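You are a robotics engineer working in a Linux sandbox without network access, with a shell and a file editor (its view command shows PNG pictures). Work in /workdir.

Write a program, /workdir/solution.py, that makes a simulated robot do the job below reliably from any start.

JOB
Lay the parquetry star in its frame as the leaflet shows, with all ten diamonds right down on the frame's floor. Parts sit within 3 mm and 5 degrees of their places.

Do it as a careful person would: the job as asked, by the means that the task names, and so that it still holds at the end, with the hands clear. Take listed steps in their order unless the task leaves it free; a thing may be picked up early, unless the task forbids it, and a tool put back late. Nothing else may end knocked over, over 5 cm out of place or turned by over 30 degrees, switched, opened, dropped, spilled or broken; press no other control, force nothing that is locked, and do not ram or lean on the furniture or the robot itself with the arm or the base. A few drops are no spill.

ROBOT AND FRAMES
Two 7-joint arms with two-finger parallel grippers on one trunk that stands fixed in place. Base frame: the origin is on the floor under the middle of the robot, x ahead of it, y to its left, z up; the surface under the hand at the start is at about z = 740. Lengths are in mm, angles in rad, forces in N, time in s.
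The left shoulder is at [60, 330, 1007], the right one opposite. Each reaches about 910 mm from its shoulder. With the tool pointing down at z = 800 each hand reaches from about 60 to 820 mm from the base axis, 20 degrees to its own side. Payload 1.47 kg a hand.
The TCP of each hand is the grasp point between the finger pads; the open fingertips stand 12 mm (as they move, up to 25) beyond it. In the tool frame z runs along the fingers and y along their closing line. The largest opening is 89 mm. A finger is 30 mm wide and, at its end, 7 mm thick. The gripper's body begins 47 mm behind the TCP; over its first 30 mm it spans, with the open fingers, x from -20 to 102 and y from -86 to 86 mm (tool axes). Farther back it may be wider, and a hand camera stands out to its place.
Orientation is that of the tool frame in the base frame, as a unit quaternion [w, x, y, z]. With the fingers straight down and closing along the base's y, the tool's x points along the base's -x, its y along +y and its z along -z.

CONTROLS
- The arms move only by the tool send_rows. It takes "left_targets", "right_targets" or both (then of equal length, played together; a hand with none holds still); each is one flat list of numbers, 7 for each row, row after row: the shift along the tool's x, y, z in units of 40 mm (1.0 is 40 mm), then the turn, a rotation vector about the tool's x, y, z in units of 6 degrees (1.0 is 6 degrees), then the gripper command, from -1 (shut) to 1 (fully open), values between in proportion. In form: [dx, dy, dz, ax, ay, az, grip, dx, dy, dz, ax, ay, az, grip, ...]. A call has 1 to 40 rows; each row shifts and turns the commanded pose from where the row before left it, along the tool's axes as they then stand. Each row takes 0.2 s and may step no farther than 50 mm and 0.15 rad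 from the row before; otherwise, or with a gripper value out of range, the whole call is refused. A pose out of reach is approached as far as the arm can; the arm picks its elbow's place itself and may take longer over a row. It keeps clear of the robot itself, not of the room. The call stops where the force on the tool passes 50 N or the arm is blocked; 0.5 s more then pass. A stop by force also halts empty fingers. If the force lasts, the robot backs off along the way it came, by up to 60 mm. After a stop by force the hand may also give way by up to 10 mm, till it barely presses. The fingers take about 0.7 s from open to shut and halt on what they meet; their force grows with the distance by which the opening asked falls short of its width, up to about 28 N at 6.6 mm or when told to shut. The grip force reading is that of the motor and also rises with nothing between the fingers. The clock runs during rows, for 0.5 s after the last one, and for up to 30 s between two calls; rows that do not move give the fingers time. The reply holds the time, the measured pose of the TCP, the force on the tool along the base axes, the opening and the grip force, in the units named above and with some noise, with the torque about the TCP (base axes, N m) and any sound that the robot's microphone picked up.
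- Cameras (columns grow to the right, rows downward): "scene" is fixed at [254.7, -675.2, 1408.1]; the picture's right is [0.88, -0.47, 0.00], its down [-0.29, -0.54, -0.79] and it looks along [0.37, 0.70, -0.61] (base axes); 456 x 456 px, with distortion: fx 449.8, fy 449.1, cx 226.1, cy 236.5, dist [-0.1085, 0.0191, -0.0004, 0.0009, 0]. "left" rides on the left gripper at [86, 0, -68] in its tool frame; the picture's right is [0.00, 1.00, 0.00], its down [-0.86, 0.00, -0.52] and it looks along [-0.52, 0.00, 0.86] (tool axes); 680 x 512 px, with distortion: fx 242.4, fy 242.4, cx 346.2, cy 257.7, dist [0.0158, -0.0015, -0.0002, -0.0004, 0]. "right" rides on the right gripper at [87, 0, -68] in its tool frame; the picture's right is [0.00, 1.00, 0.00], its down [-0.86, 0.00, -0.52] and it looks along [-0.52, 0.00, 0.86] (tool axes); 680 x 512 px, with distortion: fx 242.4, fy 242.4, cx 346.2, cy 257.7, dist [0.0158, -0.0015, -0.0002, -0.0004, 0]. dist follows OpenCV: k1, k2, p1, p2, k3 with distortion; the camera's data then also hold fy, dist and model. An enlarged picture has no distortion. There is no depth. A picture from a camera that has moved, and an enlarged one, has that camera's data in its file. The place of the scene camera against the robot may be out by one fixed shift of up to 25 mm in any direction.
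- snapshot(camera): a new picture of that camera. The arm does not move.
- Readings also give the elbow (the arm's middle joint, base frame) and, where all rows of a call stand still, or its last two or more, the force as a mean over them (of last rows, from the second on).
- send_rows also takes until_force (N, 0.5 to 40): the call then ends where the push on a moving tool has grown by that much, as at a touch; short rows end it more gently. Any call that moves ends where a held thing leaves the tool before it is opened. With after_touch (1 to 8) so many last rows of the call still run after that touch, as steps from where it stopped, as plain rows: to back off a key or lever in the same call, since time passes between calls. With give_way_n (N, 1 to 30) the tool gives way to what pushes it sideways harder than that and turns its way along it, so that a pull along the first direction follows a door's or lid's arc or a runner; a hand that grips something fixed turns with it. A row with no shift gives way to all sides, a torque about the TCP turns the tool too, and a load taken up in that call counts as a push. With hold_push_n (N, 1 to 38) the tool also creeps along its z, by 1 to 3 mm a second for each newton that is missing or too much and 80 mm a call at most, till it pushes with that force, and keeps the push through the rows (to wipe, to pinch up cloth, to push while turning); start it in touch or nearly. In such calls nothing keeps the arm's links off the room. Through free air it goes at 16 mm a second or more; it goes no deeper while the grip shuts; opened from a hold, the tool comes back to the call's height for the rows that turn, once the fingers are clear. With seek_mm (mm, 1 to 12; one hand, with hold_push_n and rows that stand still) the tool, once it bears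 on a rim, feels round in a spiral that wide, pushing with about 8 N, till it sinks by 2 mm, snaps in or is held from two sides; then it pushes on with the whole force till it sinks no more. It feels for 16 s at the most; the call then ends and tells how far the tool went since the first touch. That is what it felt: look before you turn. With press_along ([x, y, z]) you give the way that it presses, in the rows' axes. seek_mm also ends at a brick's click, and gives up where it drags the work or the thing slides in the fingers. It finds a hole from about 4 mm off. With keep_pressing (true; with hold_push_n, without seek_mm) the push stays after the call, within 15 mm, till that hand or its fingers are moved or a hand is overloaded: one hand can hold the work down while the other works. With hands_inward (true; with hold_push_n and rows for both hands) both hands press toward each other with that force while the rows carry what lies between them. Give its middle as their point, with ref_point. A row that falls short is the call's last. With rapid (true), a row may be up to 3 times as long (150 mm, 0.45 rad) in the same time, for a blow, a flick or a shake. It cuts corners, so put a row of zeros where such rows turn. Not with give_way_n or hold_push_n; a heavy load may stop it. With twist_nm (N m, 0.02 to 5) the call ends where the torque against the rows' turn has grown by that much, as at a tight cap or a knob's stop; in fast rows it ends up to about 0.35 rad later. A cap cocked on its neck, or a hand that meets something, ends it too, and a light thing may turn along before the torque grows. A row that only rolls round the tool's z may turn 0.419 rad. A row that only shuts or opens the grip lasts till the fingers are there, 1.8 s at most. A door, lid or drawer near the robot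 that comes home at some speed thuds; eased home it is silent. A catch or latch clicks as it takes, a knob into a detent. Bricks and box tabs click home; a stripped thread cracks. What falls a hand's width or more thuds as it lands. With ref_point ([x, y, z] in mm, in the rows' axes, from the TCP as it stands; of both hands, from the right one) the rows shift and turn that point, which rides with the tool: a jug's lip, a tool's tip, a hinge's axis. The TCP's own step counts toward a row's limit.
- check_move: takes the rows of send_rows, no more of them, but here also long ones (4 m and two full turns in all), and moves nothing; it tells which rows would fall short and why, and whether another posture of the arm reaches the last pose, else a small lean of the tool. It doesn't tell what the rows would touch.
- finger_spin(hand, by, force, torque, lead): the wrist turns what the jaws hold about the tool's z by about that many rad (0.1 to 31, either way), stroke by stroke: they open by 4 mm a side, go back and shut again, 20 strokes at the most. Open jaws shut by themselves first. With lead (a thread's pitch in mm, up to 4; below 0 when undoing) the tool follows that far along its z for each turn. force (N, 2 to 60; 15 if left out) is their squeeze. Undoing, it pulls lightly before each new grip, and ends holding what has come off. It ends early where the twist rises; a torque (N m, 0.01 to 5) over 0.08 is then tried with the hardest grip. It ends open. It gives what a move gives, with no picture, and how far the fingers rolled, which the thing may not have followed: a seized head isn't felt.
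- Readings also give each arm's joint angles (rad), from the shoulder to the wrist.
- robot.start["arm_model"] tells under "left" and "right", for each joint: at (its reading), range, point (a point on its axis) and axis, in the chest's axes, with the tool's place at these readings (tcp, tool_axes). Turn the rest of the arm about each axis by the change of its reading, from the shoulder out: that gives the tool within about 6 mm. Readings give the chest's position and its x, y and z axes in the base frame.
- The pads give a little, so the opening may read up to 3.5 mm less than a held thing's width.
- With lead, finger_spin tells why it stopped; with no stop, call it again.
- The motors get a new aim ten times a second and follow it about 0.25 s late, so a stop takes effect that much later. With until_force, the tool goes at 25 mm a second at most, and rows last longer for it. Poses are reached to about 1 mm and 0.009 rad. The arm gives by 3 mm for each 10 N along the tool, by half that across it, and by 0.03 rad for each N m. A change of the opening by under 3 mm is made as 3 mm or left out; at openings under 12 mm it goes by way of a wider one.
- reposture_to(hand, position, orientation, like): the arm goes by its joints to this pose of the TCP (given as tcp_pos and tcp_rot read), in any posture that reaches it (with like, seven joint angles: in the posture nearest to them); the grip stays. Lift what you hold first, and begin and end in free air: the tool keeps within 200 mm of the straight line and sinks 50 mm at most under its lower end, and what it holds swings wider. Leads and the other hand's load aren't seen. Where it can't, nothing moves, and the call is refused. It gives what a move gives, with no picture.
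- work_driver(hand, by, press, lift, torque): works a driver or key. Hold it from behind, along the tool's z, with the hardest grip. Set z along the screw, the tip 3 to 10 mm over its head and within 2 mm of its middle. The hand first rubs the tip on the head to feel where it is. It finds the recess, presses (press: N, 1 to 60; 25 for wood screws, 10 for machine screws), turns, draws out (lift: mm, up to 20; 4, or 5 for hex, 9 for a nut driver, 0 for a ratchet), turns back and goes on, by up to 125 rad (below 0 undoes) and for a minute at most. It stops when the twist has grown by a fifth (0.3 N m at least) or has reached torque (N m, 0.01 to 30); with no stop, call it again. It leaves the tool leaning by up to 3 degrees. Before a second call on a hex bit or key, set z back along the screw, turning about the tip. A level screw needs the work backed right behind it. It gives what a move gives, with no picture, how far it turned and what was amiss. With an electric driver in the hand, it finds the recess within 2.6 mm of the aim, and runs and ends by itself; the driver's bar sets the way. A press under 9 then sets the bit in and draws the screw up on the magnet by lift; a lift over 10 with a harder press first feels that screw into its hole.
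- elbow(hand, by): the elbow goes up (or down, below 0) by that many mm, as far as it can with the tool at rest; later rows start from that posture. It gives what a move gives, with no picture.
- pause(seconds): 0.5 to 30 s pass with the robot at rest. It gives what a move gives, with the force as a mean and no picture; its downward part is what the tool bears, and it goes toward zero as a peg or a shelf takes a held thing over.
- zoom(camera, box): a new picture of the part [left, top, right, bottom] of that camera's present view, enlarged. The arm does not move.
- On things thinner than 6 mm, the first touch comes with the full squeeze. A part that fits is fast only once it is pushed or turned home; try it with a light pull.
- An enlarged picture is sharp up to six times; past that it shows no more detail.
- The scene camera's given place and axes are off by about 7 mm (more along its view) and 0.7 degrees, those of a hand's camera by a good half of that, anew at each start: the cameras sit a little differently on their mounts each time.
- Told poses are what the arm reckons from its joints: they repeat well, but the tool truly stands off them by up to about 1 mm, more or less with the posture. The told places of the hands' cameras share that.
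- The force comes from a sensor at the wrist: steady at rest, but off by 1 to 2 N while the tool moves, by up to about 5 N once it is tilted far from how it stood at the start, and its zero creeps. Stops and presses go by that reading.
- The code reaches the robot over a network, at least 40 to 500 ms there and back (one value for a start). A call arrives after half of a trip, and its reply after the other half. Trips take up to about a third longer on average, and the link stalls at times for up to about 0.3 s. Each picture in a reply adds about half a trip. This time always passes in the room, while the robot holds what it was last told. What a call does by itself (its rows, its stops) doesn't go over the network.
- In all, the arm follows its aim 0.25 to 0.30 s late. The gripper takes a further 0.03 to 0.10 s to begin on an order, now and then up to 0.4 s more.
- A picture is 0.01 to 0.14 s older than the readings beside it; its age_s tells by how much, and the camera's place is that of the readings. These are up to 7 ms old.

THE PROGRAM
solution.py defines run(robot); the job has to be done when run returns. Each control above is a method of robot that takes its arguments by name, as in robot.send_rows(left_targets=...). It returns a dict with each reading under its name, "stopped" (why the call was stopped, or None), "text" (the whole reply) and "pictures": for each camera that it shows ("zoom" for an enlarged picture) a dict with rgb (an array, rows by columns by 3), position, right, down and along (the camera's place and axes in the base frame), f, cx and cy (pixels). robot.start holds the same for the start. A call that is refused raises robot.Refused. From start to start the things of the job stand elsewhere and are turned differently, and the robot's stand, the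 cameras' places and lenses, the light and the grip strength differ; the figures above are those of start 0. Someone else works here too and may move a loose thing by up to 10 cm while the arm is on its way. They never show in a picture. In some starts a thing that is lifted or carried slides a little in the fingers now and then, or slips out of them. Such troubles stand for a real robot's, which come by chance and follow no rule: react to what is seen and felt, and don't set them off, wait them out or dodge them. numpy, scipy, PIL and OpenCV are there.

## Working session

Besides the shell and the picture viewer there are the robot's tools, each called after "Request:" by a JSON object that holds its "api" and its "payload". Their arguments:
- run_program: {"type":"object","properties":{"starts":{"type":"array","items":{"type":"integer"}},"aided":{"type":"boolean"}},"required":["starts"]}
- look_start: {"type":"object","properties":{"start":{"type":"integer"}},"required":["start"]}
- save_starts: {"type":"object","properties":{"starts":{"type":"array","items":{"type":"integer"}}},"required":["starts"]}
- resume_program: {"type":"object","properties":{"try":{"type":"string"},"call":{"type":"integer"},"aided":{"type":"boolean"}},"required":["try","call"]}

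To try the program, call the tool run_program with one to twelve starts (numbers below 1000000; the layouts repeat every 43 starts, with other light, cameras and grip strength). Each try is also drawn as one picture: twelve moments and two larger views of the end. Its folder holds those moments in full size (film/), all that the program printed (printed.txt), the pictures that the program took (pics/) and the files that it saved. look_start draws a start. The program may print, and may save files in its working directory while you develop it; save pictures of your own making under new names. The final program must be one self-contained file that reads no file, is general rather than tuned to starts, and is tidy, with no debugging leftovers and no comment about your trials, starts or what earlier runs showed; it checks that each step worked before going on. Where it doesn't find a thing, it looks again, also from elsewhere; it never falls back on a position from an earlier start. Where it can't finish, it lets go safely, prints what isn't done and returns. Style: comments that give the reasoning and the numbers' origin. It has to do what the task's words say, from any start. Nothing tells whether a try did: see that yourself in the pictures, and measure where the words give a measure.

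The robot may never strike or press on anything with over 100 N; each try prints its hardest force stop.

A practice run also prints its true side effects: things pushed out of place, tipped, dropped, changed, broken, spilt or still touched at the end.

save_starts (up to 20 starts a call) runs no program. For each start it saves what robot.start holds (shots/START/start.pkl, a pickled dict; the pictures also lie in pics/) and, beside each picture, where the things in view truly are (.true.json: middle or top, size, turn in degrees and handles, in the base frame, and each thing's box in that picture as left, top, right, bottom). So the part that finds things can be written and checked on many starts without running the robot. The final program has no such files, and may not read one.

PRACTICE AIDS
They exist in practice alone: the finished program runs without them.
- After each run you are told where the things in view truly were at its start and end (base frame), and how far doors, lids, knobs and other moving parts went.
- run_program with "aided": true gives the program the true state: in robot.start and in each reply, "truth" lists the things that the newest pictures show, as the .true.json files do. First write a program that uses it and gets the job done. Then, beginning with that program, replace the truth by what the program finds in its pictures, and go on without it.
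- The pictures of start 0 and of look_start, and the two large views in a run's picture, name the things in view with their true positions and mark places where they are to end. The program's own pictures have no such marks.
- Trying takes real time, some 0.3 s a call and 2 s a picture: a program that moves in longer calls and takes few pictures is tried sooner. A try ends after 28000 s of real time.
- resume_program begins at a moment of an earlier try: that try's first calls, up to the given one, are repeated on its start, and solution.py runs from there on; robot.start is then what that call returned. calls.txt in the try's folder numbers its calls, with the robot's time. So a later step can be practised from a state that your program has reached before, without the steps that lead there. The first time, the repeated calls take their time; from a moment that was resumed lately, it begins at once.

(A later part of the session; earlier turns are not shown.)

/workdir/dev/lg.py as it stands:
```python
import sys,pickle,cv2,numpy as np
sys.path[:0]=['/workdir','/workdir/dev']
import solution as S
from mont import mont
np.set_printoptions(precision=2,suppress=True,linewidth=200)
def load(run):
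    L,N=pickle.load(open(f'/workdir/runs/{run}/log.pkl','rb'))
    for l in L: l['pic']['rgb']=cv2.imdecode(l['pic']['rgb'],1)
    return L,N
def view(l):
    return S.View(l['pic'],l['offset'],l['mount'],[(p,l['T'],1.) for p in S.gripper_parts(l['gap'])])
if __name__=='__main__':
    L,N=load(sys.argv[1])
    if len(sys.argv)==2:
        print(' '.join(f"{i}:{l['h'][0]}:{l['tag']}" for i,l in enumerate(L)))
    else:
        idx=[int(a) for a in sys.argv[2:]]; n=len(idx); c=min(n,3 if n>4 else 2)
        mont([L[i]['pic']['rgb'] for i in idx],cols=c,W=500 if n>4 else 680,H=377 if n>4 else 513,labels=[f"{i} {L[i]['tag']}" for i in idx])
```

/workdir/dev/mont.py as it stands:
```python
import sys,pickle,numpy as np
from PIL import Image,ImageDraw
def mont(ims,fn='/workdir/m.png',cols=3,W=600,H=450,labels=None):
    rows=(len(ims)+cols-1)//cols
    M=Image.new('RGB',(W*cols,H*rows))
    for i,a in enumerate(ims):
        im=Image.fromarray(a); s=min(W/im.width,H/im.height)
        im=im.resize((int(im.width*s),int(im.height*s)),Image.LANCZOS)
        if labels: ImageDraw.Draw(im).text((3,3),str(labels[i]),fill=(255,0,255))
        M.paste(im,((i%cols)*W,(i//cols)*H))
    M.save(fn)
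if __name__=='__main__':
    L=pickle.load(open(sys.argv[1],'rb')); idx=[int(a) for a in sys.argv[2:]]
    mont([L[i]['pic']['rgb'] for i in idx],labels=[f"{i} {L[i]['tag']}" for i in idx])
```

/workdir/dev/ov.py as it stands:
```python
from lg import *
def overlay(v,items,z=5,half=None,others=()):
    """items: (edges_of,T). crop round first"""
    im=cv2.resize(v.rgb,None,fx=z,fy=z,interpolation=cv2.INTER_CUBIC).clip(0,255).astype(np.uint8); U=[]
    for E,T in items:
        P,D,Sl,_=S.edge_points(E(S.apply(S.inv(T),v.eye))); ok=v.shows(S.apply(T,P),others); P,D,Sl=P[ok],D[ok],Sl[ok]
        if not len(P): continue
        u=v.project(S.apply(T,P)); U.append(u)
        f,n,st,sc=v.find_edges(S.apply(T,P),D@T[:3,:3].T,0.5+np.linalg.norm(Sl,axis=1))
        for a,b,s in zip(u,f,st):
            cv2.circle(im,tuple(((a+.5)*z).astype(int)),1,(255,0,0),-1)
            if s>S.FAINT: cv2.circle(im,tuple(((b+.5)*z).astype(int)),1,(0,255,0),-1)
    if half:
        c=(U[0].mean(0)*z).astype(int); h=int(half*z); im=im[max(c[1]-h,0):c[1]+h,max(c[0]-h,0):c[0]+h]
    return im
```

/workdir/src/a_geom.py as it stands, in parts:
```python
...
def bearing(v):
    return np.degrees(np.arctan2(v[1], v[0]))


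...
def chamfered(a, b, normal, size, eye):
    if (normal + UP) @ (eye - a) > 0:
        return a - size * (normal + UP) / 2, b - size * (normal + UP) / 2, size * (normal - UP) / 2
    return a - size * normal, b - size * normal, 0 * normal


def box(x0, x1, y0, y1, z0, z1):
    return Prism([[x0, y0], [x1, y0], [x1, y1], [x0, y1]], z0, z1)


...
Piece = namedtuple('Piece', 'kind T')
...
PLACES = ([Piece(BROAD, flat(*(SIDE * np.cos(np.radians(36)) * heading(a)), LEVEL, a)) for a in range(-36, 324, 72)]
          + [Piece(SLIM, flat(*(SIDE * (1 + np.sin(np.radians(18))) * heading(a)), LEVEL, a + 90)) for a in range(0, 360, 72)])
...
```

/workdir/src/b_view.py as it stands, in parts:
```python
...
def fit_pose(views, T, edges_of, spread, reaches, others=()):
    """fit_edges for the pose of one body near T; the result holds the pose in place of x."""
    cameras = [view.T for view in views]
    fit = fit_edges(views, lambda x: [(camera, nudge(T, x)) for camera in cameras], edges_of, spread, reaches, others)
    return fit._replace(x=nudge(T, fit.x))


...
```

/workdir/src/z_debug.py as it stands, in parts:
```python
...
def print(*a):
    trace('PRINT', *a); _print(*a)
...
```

View /workdir/m.png

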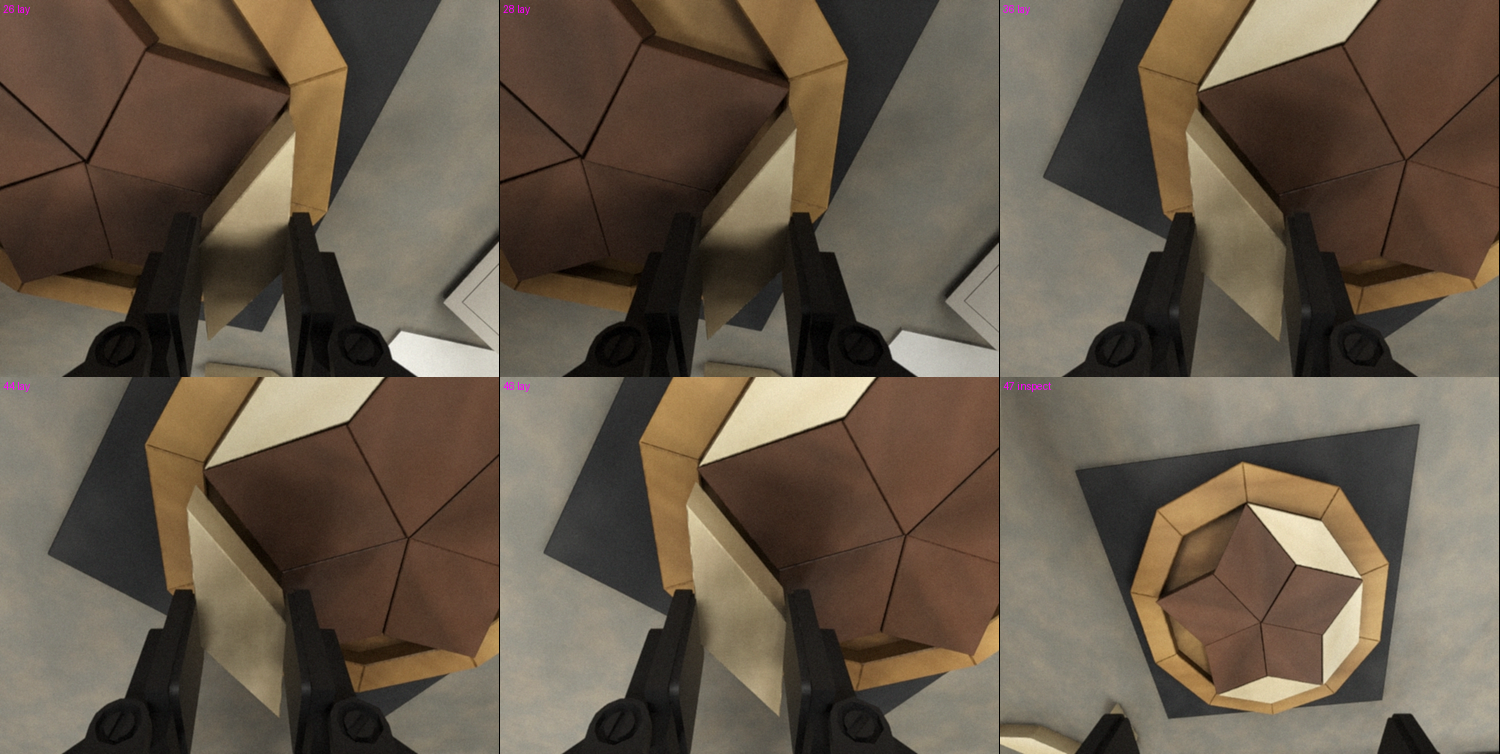

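```bash
cd /workdir/dev; cat > t6.py <<'E'
from ov import *
L,N=load('013_start33')
l=L[49]; v=view(l)
star=[S.Piece(S.PLACES[n].kind,l['frame']@S.PLACES[n].T) for n in l['laid']]
K={'broad':S.BROAD,'slim':S.SLIM}
car=S.Piece(K[l['held'][0]],l['T']@l['held'][1])
oth=[(k,T,1.5) for k,T in star+[car]]
a=overlay(v,[(S.frame_edges,l['frame'])],z=1,others=oth)
fit=S.fit_pose([v],l['frame'],S.frame_edges,[2, 2, 0.7, 0.15, 0.15, 1], (4, 2, 1, 0.5, 0.4),oth)
b=overlay(v,[(S.frame_edges,fit.x)],z=1,others=oth)
print(a.shape)
cv2.imwrite('/workdir/m.png',np.hstack([a,b])[...,::-1])
E
python t6.py; cd ..; grep -vE " (confirm|inspect|frame) " runs/013_start0/trace.txt | cut -c1-170 | sed -n '20,100p'
```

```text
(513, 680, 3)
c92 p15 gripped 47.30 [0.3 0.5 0.4 -0.4 0.2 -0.2]
c95 p16 held [1.3 -0.9 0.1 -0.0 -0.1 0.3] 0.64 4
c95 p16 held [-0.4 -0.2 3.5 0.2 1.0 0.3] 1.00 3
c95 p16 PRINT Trying again: the diamond has slid in the fingers
c99 p16 set_down [-0.8 1.6 4.0 -0.4 0.2 0.2]
c102 p16 lay 2 left 2.49 [671.9 170.7 778.7 218.1 0.0 -0.0] [622.3 -11.4 787.9 143.5 0.0 0.0]
c108 p17 gripped 47.30 [-1.0 -0.6 0.6 0.1 -0.1 0.0]
c111 p18 held [-0.3 -0.6 0.3 -0.0 0.1 1.4] 1.00 3
c111 p18 held [-0.6 -0.4 -0.1 0.1 1.9 0.8] 1.00 4
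c118 p18 settled [0.2 -0.5 0.1 0.4 0.2 -0.1] [-0.4 -0.2 -0.5]
c119 p18 down 2 True [-0.0 0.2 0.1 0.4 0.2 -0.1] 0.00 [0.0 -0.2 -0.2]
c123 p18 press 2 True -0.35
c127 p19 lay 3 left 5.39 [423.8 -48.2 776.9 186.0 0.0 0.0] [594.1 -49.7 787.9 35.5 -0.0 0.0]
c133 p20 gripped 47.30 [-1.6 0.5 -0.1 0.0 -0.1 0.0]
c134 p20 STOPPED stopped in row 5 (left hand): the held thing left the tool; the commanded pose is now the measured one
c134 p20 PRINT Trying again: the left arm did not get where it was sent (stopped in row 5 (left hand): the held thing left the tool; the commanded pose is now the measure
c138 p21 take_in ((broad [767.0 129.0 751.0] 0) (slim [601.0 -328.0 750.0] 0) (slim [705.0 -243.0 750.0] 0) (slim [749.0 -364.0 750.0] 0) (slim [487.0 -198.0 751.0] 0) (s
c139 p21 lay 3 left 0.85 [427.4 -41.7 778.7 13.8 0.0 -0.0] [594.1 -49.7 787.9 35.5 0.0 0.0]
c144 p22 gripped 47.30 [0.1 -0.0 0.4 0.0 -0.0 -0.1]
c147 p23 held [-1.0 0.3 -0.2 -0.0 -0.0 1.0] 0.99 4
c147 p23 held [-1.1 0.5 -0.7 0.1 1.7 0.4] 0.99 4
c151 p23 settled [0.1 -0.0 0.5 0.1 0.1 -0.0] [-0.3 -0.1 -0.8]
c152 p23 down 3 False [0.7 0.1 -0.0 0.1 -0.0 -0.0] 0.00 [-0.3 0.2 0.8]
c156 p23 press 3 True -0.10
c160 p24 fetch 4 left 13.39 [765.2 127.9 775.7 26.4 -6.0 0.0]
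c162 p24 PRINT Trying again: the left arm did not get where it was sent (None)
c164 p24 fetch 4 left 13.39 [765.2 127.9 775.7 26.4 -6.0 0.0]
c169 p25 gripped 46.80 [-0.5 -0.7 -0.2 -0.1 0.2 -0.1]
c173 p25 set_down [-0.2 -0.3 -0.1 0.0 0.2 -0.0]
c176 p25 lay 4 left 6.20 [424.3 -50.3 776.9 36.0 -0.0 0.0] [621.7 -88.4 787.9 107.5 -0.0 0.0]
c181 p26 gripped 47.30 [0.2 0.8 0.0 -0.1 0.1 -0.0]
c184 p27 held [-1.5 0.2 0.2 0.0 0.1 1.3] 0.98 4
c184 p27 held [-1.6 0.4 -0.3 0.1 2.4 0.2] 0.92 4
c186 p27 caught [-0.6 -2.5 24.1 0.1 -0.0 0.0]
c187 p27 PRINT Trying again: the diamond slipped out of the fingers
c191 p28 take_in ((slim [601.0 -328.0 750.0] 0) (slim [705.0 -243.0 750.0] 0) (slim [749.0 -364.0 750.0] 0) (slim [487.0 -198.0 751.0] 0) (slim [550.0 -255.0 749.0] 0) (b
c191 p28 PRINT Trying again: no broad diamond can be taken
c194 p29 take_in ((slim [601.0 -328.0 750.0] 0) (slim [705.0 -243.0 750.0] 0) (slim [749.0 -364.0 750.0] 0) (slim [487.0 -198.0 751.0] 0) (slim [550.0 -255.0 749.0] 0) (b
c194 p29 PRINT Trying again: no broad diamond can be taken
c197 p30 take_in ((slim [601.0 -328.0 750.0] 0) (slim [705.0 -243.0 750.0] 0) (slim [749.0 -364.0 750.0] 0) (slim [487.0 -198.0 751.0] 0) (slim [550.0 -255.0 749.0] 0) (b
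c197 p30 PRINT Trying again: no broad diamond can be taken
c200 p31 take_in ((slim [601.0 -328.0 750.0] 0) (slim [705.0 -243.0 750.0] 0) (slim [749.0 -364.0 750.0] 0) (slim [487.0 -198.0 751.0] 0) (slim [550.0 -255.0 749.0] 0) (b
c200 p31 PRINT Trying again: no broad diamond can be taken
c203 p32 take_in ((slim [601.0 -328.0 750.0] 0) (slim [705.0 -243.0 750.0] 0) (slim [749.0 -364.0 750.0] 0) (slim [487.0 -198.0 751.0] 0) (slim [550.0 -255.0 749.0] 0) (b
c203 p32 PRINT Trying again: no broad diamond can be taken
c204 p32 PRINT laid (0 1 2 3)
c204 p32 cpu 26.18
```

View /workdir/m.png

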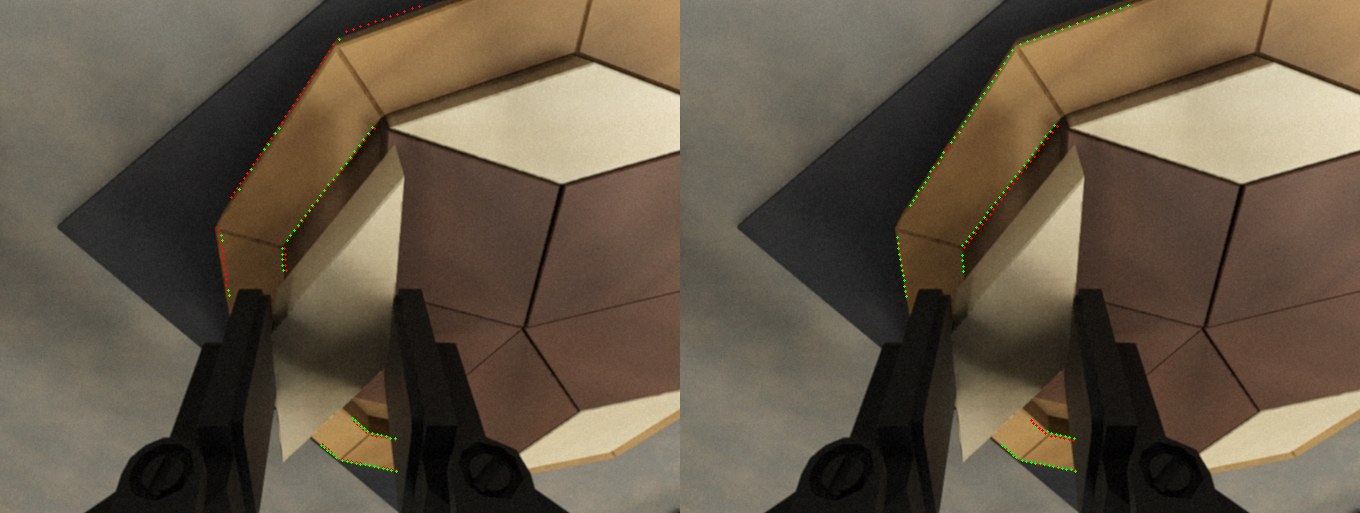

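```bash
cd /workdir; sed -n '130,136p;159,166p;184,188p' runs/013_start0/calls.txt | cut -c1-330; echo; sed -n '131,138p' runs/013_start8/calls.txt | cut -c1-330; grep -E "^c13[2-9] " runs/013_start8/trace.txt | grep -v confirm | cut -c1-200
```

```text
130 244.0 s send_rows
131 246.5 s send_rows
132 247.7 s send_rows
133 249.3 s send_rows
134 251.0 s send_rows
135 252.2 s send_rows
136 253.3 s send_rows
159 300.3 s zoom
160 301.1 s check_move
161 302.7 s send_rows
162 304.1 s send_rows
163 305.2 s send_rows
164 305.5 s check_move
165 307.9 s send_rows
166 308.2 s zoom
184 341.4 s zoom
185 342.7 s send_rows
186 343.3 s send_rows
187 344.5 s send_rows
188 345.6 s send_rows

131 257.5 s send_rows
132 257.8 s zoom
133 258.6 s check_move
134 261.2 s send_rows
135 262.6 s send_rows
136 263.9 s send_rows
137 264.2 s check_move
138 266.1 s send_rows
c132 p20 frame [0.1 0.7 -0.1] -0.33 1.00 20
c132 p20 inspect 0 [0.7 -1.2] 0.49 0.99 1.00
c132 p20 inspect 1 [0.2 -1.3] 0.36 0.99 1.00
c132 p20 inspect 2 [-0.6 -1.3] 0.25 1.00 1.00
c132 p20 inspect 3 [-0.2 0.2] 0.26 1.00 1.00
c133 p20 lay 4 left 11.18 [717.4 140.7 777.0 30.0 0.1 0.0] [573.3 -87.5 787.9 107.7 0.0 0.0]
c135 p20 PRINT Trying again: the left arm did not get where it was sent (None)
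c137 p20 lay 4 left 11.18 [717.4 140.7 777.0 30.0 0.1 0.0] [573.3 -87.5 787.9 107.7 0.0 0.0]
```

```bash
cd /workdir; python dev/lg.py 013_start0 27 28 29 31; grep -E "^c191 " runs/013_start0/trace.txt | cut -c1-330
```

```text
c191 p28 confirm slim [598.8 -324.7 750.6] 0.12 1.00 4 0.94 1.00
c191 p28 confirm slim [705.1 -244.0 748.5] 0.17 1.00 4 0.93 1.00
c191 p28 confirm slim [487.6 -194.3 748.9] 0.26 1.00 4 0.93 1.00
c191 p28 confirm slim [547.2 -254.0 747.8] 0.13 1.00 4 0.92 1.00
c191 p28 confirm broad [590.9 -48.5 780.6] 0.02 0.76 4 0.74 1.00
c191 p28 confirm broad [588.6 -45.3 779.7] 0.05 0.74 4 0.66 1.00
c191 p28 confirm broad [623.2 -90.9 762.1] 0.05 0.84 4 0.70 1.00
c191 p28 confirm broad [616.4 -88.1 780.4] 0.05 0.67 4 0.60 1.00
c191 p28 confirm broad [613.5 -12.7 780.2] 0.04 0.76 4 0.64 1.00
c191 p28 confirm broad [615.8 -14.8 780.4] 0.03 0.61 4 0.57 1.00
c191 p28 confirm broad [615.0 -85.4 781.0] 0.03 0.63 4 0.57 1.00
c191 p28 take_in ((slim [601.0 -328.0 750.0] 0) (slim [705.0 -243.0 750.0] 0) (slim [749.0 -364.0 750.0] 0) (slim [487.0 -198.0 751.0] 0) (slim [550.0 -255.0 749.0] 0) (broad [623.0 -91.0 762.0] 0))
c191 p28 PRINT Trying again: no broad diamond can be taken
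```

View /workdir/m.png

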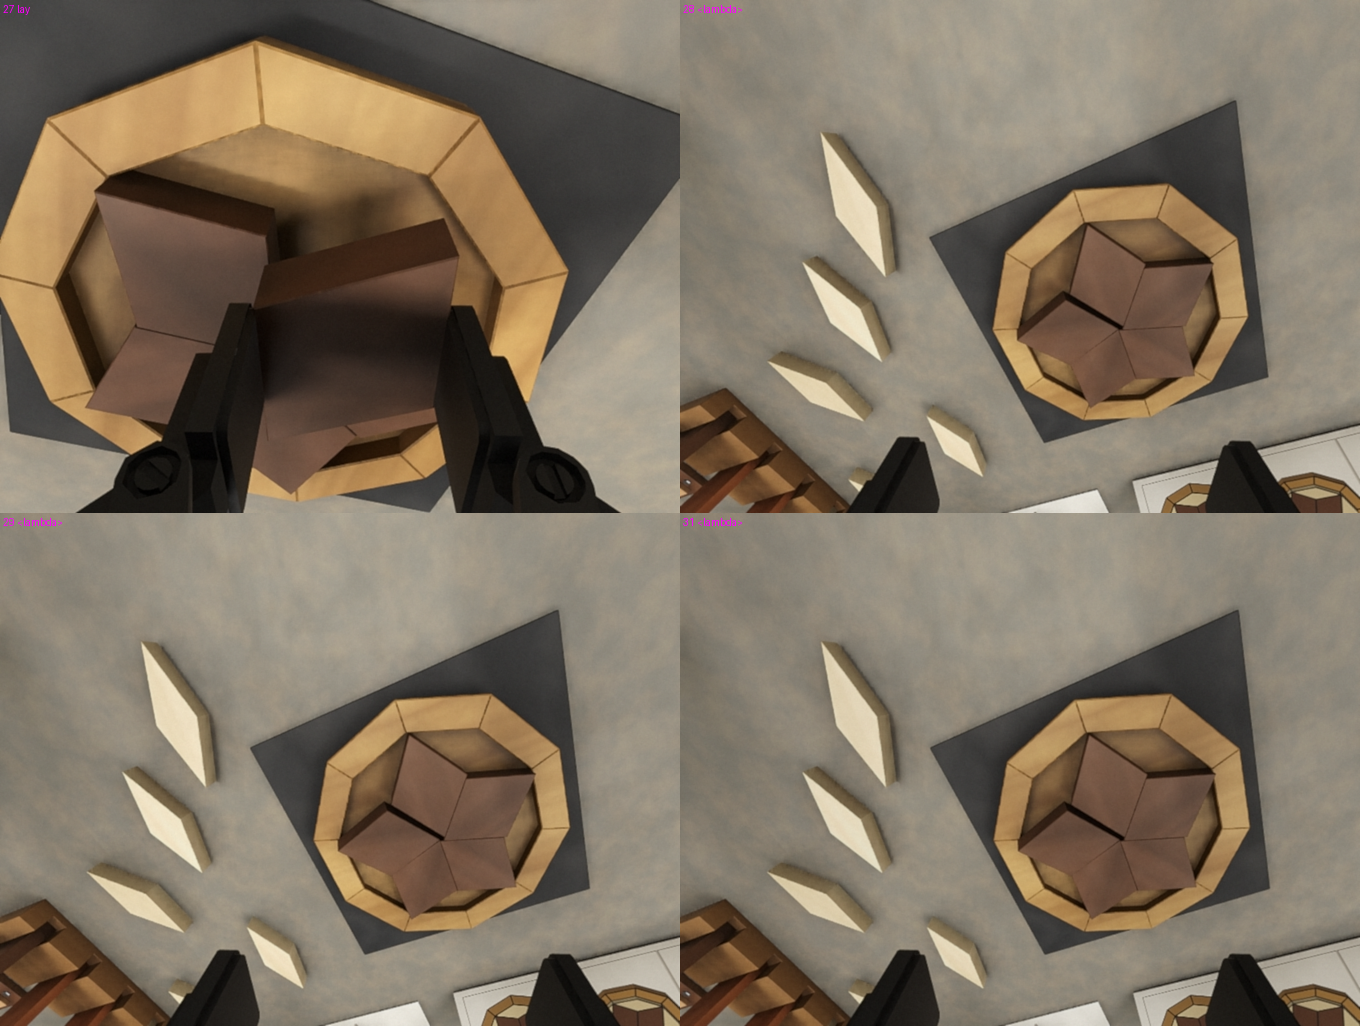

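```bash
cd /workdir/dev; cat > t7.py <<'E'
from ov import *
import glob
K={'broad':S.BROAD,'slim':S.SLIM}
F,Hh,UP=S.FRAME,S.HOLLOW,S.UP
def both(eye):
    edges=[]
    for i in range(10):
        j,N=(i+1)%10,F.normals[i]
        if N@eye>F.levels[i]:
            edges.append((F.corners[10+i],F.corners[10+j],0*N,i))
            edges.append((*S.chamfered(F.corners[i],F.corners[j],N,S.FRAME_CHAMFER,eye),i))
        elif (N+UP)@(eye-F.corners[i])>0:
            edges.append((F.corners[i]-S.FRAME_CHAMFER*UP,F.corners[j]-S.FRAME_CHAMFER*UP,0*N,i))
        else: edges.append((*S.chamfered(F.corners[i],F.corners[j],N,S.FRAME_CHAMFER,eye),i))
        edges.append((*S.chamfered(Hh.corners[i],Hh.corners[j],-N,S.FRAME_CHAMFER,eye),10+i))
    return edges
M=S.box(-112,112,-112,112,S.TABLE-S.RIM,S.MAT-S.RIM)
def mat(eye):
    e=[]
    for i in range(4):
        j=(i+1)%4; k=4*(M.normals[i]@eye>M.levels[i])
        e.append((M.corners[k+i],M.corners[k+j],0*UP,20+i))
    return e
def rel(l,T):
    d=S.inv(l['frame'])@T; return np.r_[d[:3,3],S.bearing(d[:,0])]
for run in ['012_start5','013_start8','013_start22','013_start33','013_start0']:
    L,N=load(run)
    for i,l in enumerate(L):
        if l['tag']!=sys.argv[1]: continue
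        v=view(l)
        star=[S.Piece(S.PLACES[n].kind,l['frame']@S.PLACES[n].T) for n in l['laid']]
        if l['held']: star.append(S.Piece(K[l['held'][0]],l['T']@l['held'][1]))
        oth=[(k,T,1.5) for k,T in star]
        out=[]
        sp=[2,2,.7,.15,.15,1]; sp2=[1,1,.7,.15,.15,.5]
        for E,s,re,o in ((S.frame_edges,sp,(4,2,1,.5,.4),oth),(both,sp2,(2,1,.5,.4),oth),(mat,sp2,(2,1,.5,.4),oth+[(F,l['frame'],1.5)])):
            f=S.fit_pose([v],l['frame'],E,s,re,o); out.append('%s %.2f %2d'%(' '.join('%5.1f'%x for x in rel(l,f.x)),f.share,f.sides))
        print(run[4:],i,' | '.join(out))
E
python t7.py inspect | awk 'NR%4==0'; echo; python t7.py lay
```

```text
start5 23  -0.0   0.2  -0.1  -0.0 1.00 20 |  -0.0   0.2  -0.1  -0.0 1.00 20 |  -0.1  -2.9  -1.3   0.1 0.75  4
start5 40   0.2  -0.4   0.1   0.4 1.00 14 |   0.2  -0.4   0.1   0.4 1.00 14 |   0.1   2.3  -1.1   0.5 0.83  4
start8 14  -0.2  -1.0  -0.0   0.8 1.00 20 |  -0.2  -1.0  -0.0   0.8 1.00 20 |  -0.3   1.7  -1.1   0.9 0.78  4
start8 26  -0.2  -1.0   0.1   0.9 1.00 18 |  -0.2  -1.0   0.1   0.9 1.00 18 |  -0.2   1.7  -1.0   0.9 0.79  4
start8 41  -0.2  -1.0   0.1   0.9 1.00 11 |  -0.2  -1.0   0.1   0.9 1.00 11 |  -0.1   1.7  -1.0   0.9 0.77  4
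start22 20   0.5  -0.1  -0.4  -0.2 1.00 20 |   0.5  -0.1  -0.4  -0.2 1.00 20 |   0.3  -2.8  -1.5   0.0 0.76  4
start22 33  -0.2  -1.2   0.3   0.2 1.00 14 |  -0.2  -1.2   0.3   0.2 1.00 14 |  -0.3   2.0  -1.1   0.5 0.77  4
start33 17   0.5   0.6  -0.3  -0.0 1.00 20 |   0.5   0.6  -0.3  -0.0 1.00 20 |   0.5  -2.4  -1.5  -0.0 0.75  4
start33 34   0.5  -0.5  -0.5   0.6 1.00 16 |   0.5  -0.5  -0.5   0.6 1.00 16 |   0.5   2.3  -1.7   0.6 0.83  4
start0 14  -0.4   0.5   0.2  -0.0 1.00 20 |  -0.4   0.5   0.2  -0.0 1.00 20 |  -0.3  -2.6  -1.1   0.0 0.75  4

start5 10  -0.0  -0.5   0.0   0.4 1.00  8 |  -0.0  -0.5   0.0   0.4 1.00  8 |  -0.7  -0.1  -0.2   0.3 0.71  2
start5 16   0.1   0.1   0.3   0.1 1.00  9 |   0.1   0.1   0.3   0.1 1.00  9 |  -0.8   1.5   0.6   0.0 1.00  2
start5 19  -0.1   0.4   0.6   0.0 1.00  9 |  -0.1   0.4   0.6   0.0 1.00  9 |  -0.0  -0.3  -0.1  -0.0 0.52  2
start5 22   0.1   0.6   0.0  -0.1 0.94 16 |   0.1   0.6  -0.0  -0.1 0.94 16 |   0.3   2.8  -0.6   0.1 0.75  4
start5 25   0.0   0.8   0.1   0.0 0.99 17 |  -0.2   0.6   0.1  -0.0 0.94 17 |  -0.2  -1.3   0.4   0.8 0.87  4
start5 28   0.7   0.1   0.2   0.0 1.00  6 |   0.6   0.1   0.2   0.0 1.00  6 |  -0.4   0.9   0.5   0.1 0.95  2
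start5 32   0.5  -1.0  -0.6   0.5 0.99  8 |   0.8  -0.6  -0.5   0.2 1.00  8 |  -0.8  -0.4  -0.4   0.2 0.64  2
start5 34   0.4  -0.9  -0.5   0.5 0.97  7 |   0.8  -0.6  -0.5   0.3 1.00  7 |  -0.7  -0.1  -0.4   0.3 0.63  2
start5 37   0.3   0.1   0.0   0.4 1.00  5 |   0.3   0.1   0.0   0.4 1.00  5 |   0.6   1.1  -0.2   0.2 0.68  2
start5 39  -0.4  -0.5  -0.4   0.4 0.86  9 |  -0.5  -0.4  -0.4   0.3 0.97  9 |   0.9  -0.3   0.5   0.5 0.79  3
start5 42   0.0  -0.1  -0.0   0.3 1.00  5 |   0.0  -0.1  -0.0   0.3 1.00  5 |   0.2  -0.2  -0.9   0.4 0.76  3
start5 45   0.0  -0.7  -0.1   0.4 0.97  5 |   0.0  -0.7  -0.0   0.3 0.96  5 |  -0.6  -0.1  -0.4   0.4 0.86  2
start8 10  -0.1  -0.8  -0.2   0.9 1.00  8 |  -0.1  -0.7  -0.2   0.8 1.00  8 |  -0.8   0.2  -0.4   0.8 0.68  2
start8 13   0.6  -1.5  -0.3   0.9 0.95 18 |   0.7  -1.4  -0.3   0.8 0.95 18 |  -0.3   1.9   0.0   0.9 0.71  3
start8 16   0.2   0.4  -0.2   0.1 1.00  9 |   0.2   0.4  -0.2   0.1 1.00  9 |   1.4   2.0   0.1   0.0 1.00  2
start8 19  -0.3   0.4  -0.2  -0.0 0.97 14 |  -0.3   0.4  -0.2  -0.0 1.00 14 |  -0.1   1.2   0.7   0.1 1.00  2
start8 22  -0.5   0.6  -0.3  -0.1 0.94 14 |  -0.6   0.6  -0.4  -0.0 0.95 14 |   0.6  -2.4  -0.3   0.1 1.00  2
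start8 25   0.2  -1.3   0.3   0.9 1.00  5 |   0.2  -1.2   0.3   0.9 1.00  5 |  -1.0  -1.6   0.8   0.8 1.00  2
start8 28   0.7  -1.2  -0.2   0.9 1.00  9 |   0.7  -1.2  -0.2   0.8 1.00  9 |  -0.3   2.1  -0.1   0.9 0.83  2
start8 31   0.5  -0.5  -0.5   0.9 1.00  6 |   0.5  -0.5  -0.5   0.8 1.00  6 |   2.8   3.0   2.0   0.9 1.00  3
start8 34  -0.8   0.1  -0.0   0.8 1.00  5 |  -0.8   0.1   0.0   0.7 1.00  5 |  -0.5  -0.1  -0.8   0.8 0.70  3
start8 40  -0.6  -1.0  -0.1   0.9 0.83  6 |  -0.6  -1.0  -0.1   0.8 0.83  6 |  -0.0  -1.2   0.2  -0.4 0.53  1
start22 10  -0.2  -0.7   0.4   0.5 0.98  9 |  -0.2  -0.6   0.4   0.4 0.98  9 |  -0.7   0.1  -0.3   0.3 0.59  2
start22 13   0.2   0.3   0.1   0.2 1.00  8 |   0.2   0.3   0.1   0.1 1.00  8 |  -0.8   1.4   0.5   0.1 1.00  2
start22 16  -0.2   0.0  -0.3  -0.1 1.00  7 |  -0.1   0.0  -0.3  -0.1 1.00  7 |   1.4   2.0   0.0   0.1 1.00  2
start22 19   0.4   0.0  -0.3  -0.2 0.94 15 |   0.4   0.0  -0.3  -0.2 1.00 15 |   0.5   1.0   0.6   0.0 1.00  2
start22 22  -0.9   0.2  -0.7  -0.3 0.98 17 |  -0.9   0.2  -0.7  -0.3 0.99 17 |   0.7   0.6   0.2  -0.2 0.66  3
start22 25   0.5  -1.6   0.3   0.4 1.00  6 |   0.5  -1.6   0.3   0.4 1.00  6 |  -0.9  -1.4   0.7   0.6 1.00  2
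start22 28   1.1  -1.6  -0.1   0.3 1.00 10 |   1.1  -1.6  -0.1   0.3 0.92 11 |  -0.3   2.1  -0.2   0.5 1.00  2
start22 32   0.5  -0.5  -0.1   0.3 1.00  5 |   0.5  -0.5  -0.1   0.3 1.00  5 |   0.8   2.5  -0.1   0.4 1.00  2
start33 10  -0.1  -0.4  -0.4   0.6 1.00  7 |  -0.1  -0.4  -0.4   0.6 1.00  7 |  -1.3  -1.3   0.3   0.5 0.96  2
start33 13  -0.0   0.6  -0.1   0.0 1.00 10 |  -0.0   0.6  -0.1   0.1 1.00 10 |  -1.1   1.5   0.4  -0.1 1.00  2
start33 16   0.3  -0.2  -0.1  -0.0 1.00 10 |   0.3  -0.1  -0.1  -0.0 1.00 10 |   0.9   1.7   0.3  -0.1 1.00  2
start33 19   0.0   1.1  -0.5  -0.1 1.00 16 |   0.0   1.1  -0.5  -0.1 1.00 16 |   0.2   1.2   0.7   0.1 1.00  2
start33 23   0.4   0.1  -0.0  -0.1 0.99 14 |   0.3  -0.1  -0.1  -0.0 0.99 14 |   1.1   0.0  -0.4   0.1 0.50  2
start33 26   0.1  -0.6  -0.2   0.6 1.00  4 |   0.1  -0.6  -0.2   0.6 1.00  4 |  -1.1  -1.1   0.5   0.5 0.99  2
start33 28   0.3  -0.6  -0.1   0.7 1.00  4 |   0.3  -0.5  -0.1   0.6 1.00  4 |  -0.8  -1.1   0.5   0.5 0.99  2
start33 30  -0.1  -1.0  -0.4   0.6 0.98 10 |  -0.1  -0.9  -0.3   0.5 0.97 10 |  -0.2  -0.0  -0.0   0.6 1.00  1
start33 33   0.8  -0.7  -0.7   0.5 0.95  7 |   0.7  -0.7  -0.7   0.3 1.00  7 |  -0.8   1.3  -0.4   0.5 0.79  2
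start33 36   0.4   0.3   0.2   0.5 1.00  4 |   0.3   0.3   0.2   0.5 1.00  4 |   0.9   2.6  -0.1   0.5 1.00  2
start33 38   0.4   0.2   0.4   0.5 1.00  4 |   0.4   0.2   0.4   0.5 1.00  4 |   0.7   2.5  -0.0   0.5 1.00  2
start33 40   0.2   0.3   0.2   0.5 1.00  4 |   0.2   0.3   0.2   0.5 1.00  4 |   0.8   2.6  -0.1   0.5 1.00  2
start33 42   0.4   0.2   0.2   0.5 1.00  4 |   0.4   0.1   0.2   0.5 1.00  4 |   0.9   2.5  -0.1   0.5 1.00  2
start33 44   0.5   0.3   0.1   0.5 1.00  4 |   0.5   0.3   0.1   0.5 1.00  4 |   1.0   2.6  -0.2   0.5 1.00  2
start33 46   0.1   0.3   0.3   0.5 1.00  5 |   0.1   0.3   0.4   0.5 1.00  5 |   0.6   2.6   0.0   0.5 1.00  2
start33 49   1.7  -2.3  -1.7   0.6 0.78  8 |   0.4  -1.3  -0.7   0.6 0.89  8 |   0.1  -1.8   0.7   0.6 1.00  2
start0 10  -0.1  -0.6   0.1   0.9 0.99  9 |  -0.1  -0.6   0.1   0.9 0.98  9 |  -0.8  -0.0  -0.3   0.8 0.50  2
start0 13  -0.2   0.7   0.1   0.1 1.00  9 |  -0.2   0.7   0.1   0.1 1.00  9 |  -1.3   1.8   0.6   0.1 0.97  2
start0 16  -0.1   0.7   0.3   0.1 1.00  8 |  -0.1   0.6   0.3   0.1 1.00  8 |   0.7   1.2   0.1  -0.5 0.64  2
start0 18  -0.1   0.8   0.2   0.1 1.00  9 |  -0.1   0.7   0.2   0.1 1.00  9 |   0.9   1.4   0.1  -0.4 0.64  2
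start0 23  -0.0   1.0  -0.2  -0.0 0.89 17 |  -0.3   0.0   0.0  -0.0 1.00 17 |  -0.1   2.1  -0.6   0.1 0.75  4
start0 27  -0.3   1.0  -0.1   0.0 0.92 17 |   0.4   0.3   0.0   0.0 1.00 17 |   0.3  -2.2  -1.0   0.1 0.76  4
```

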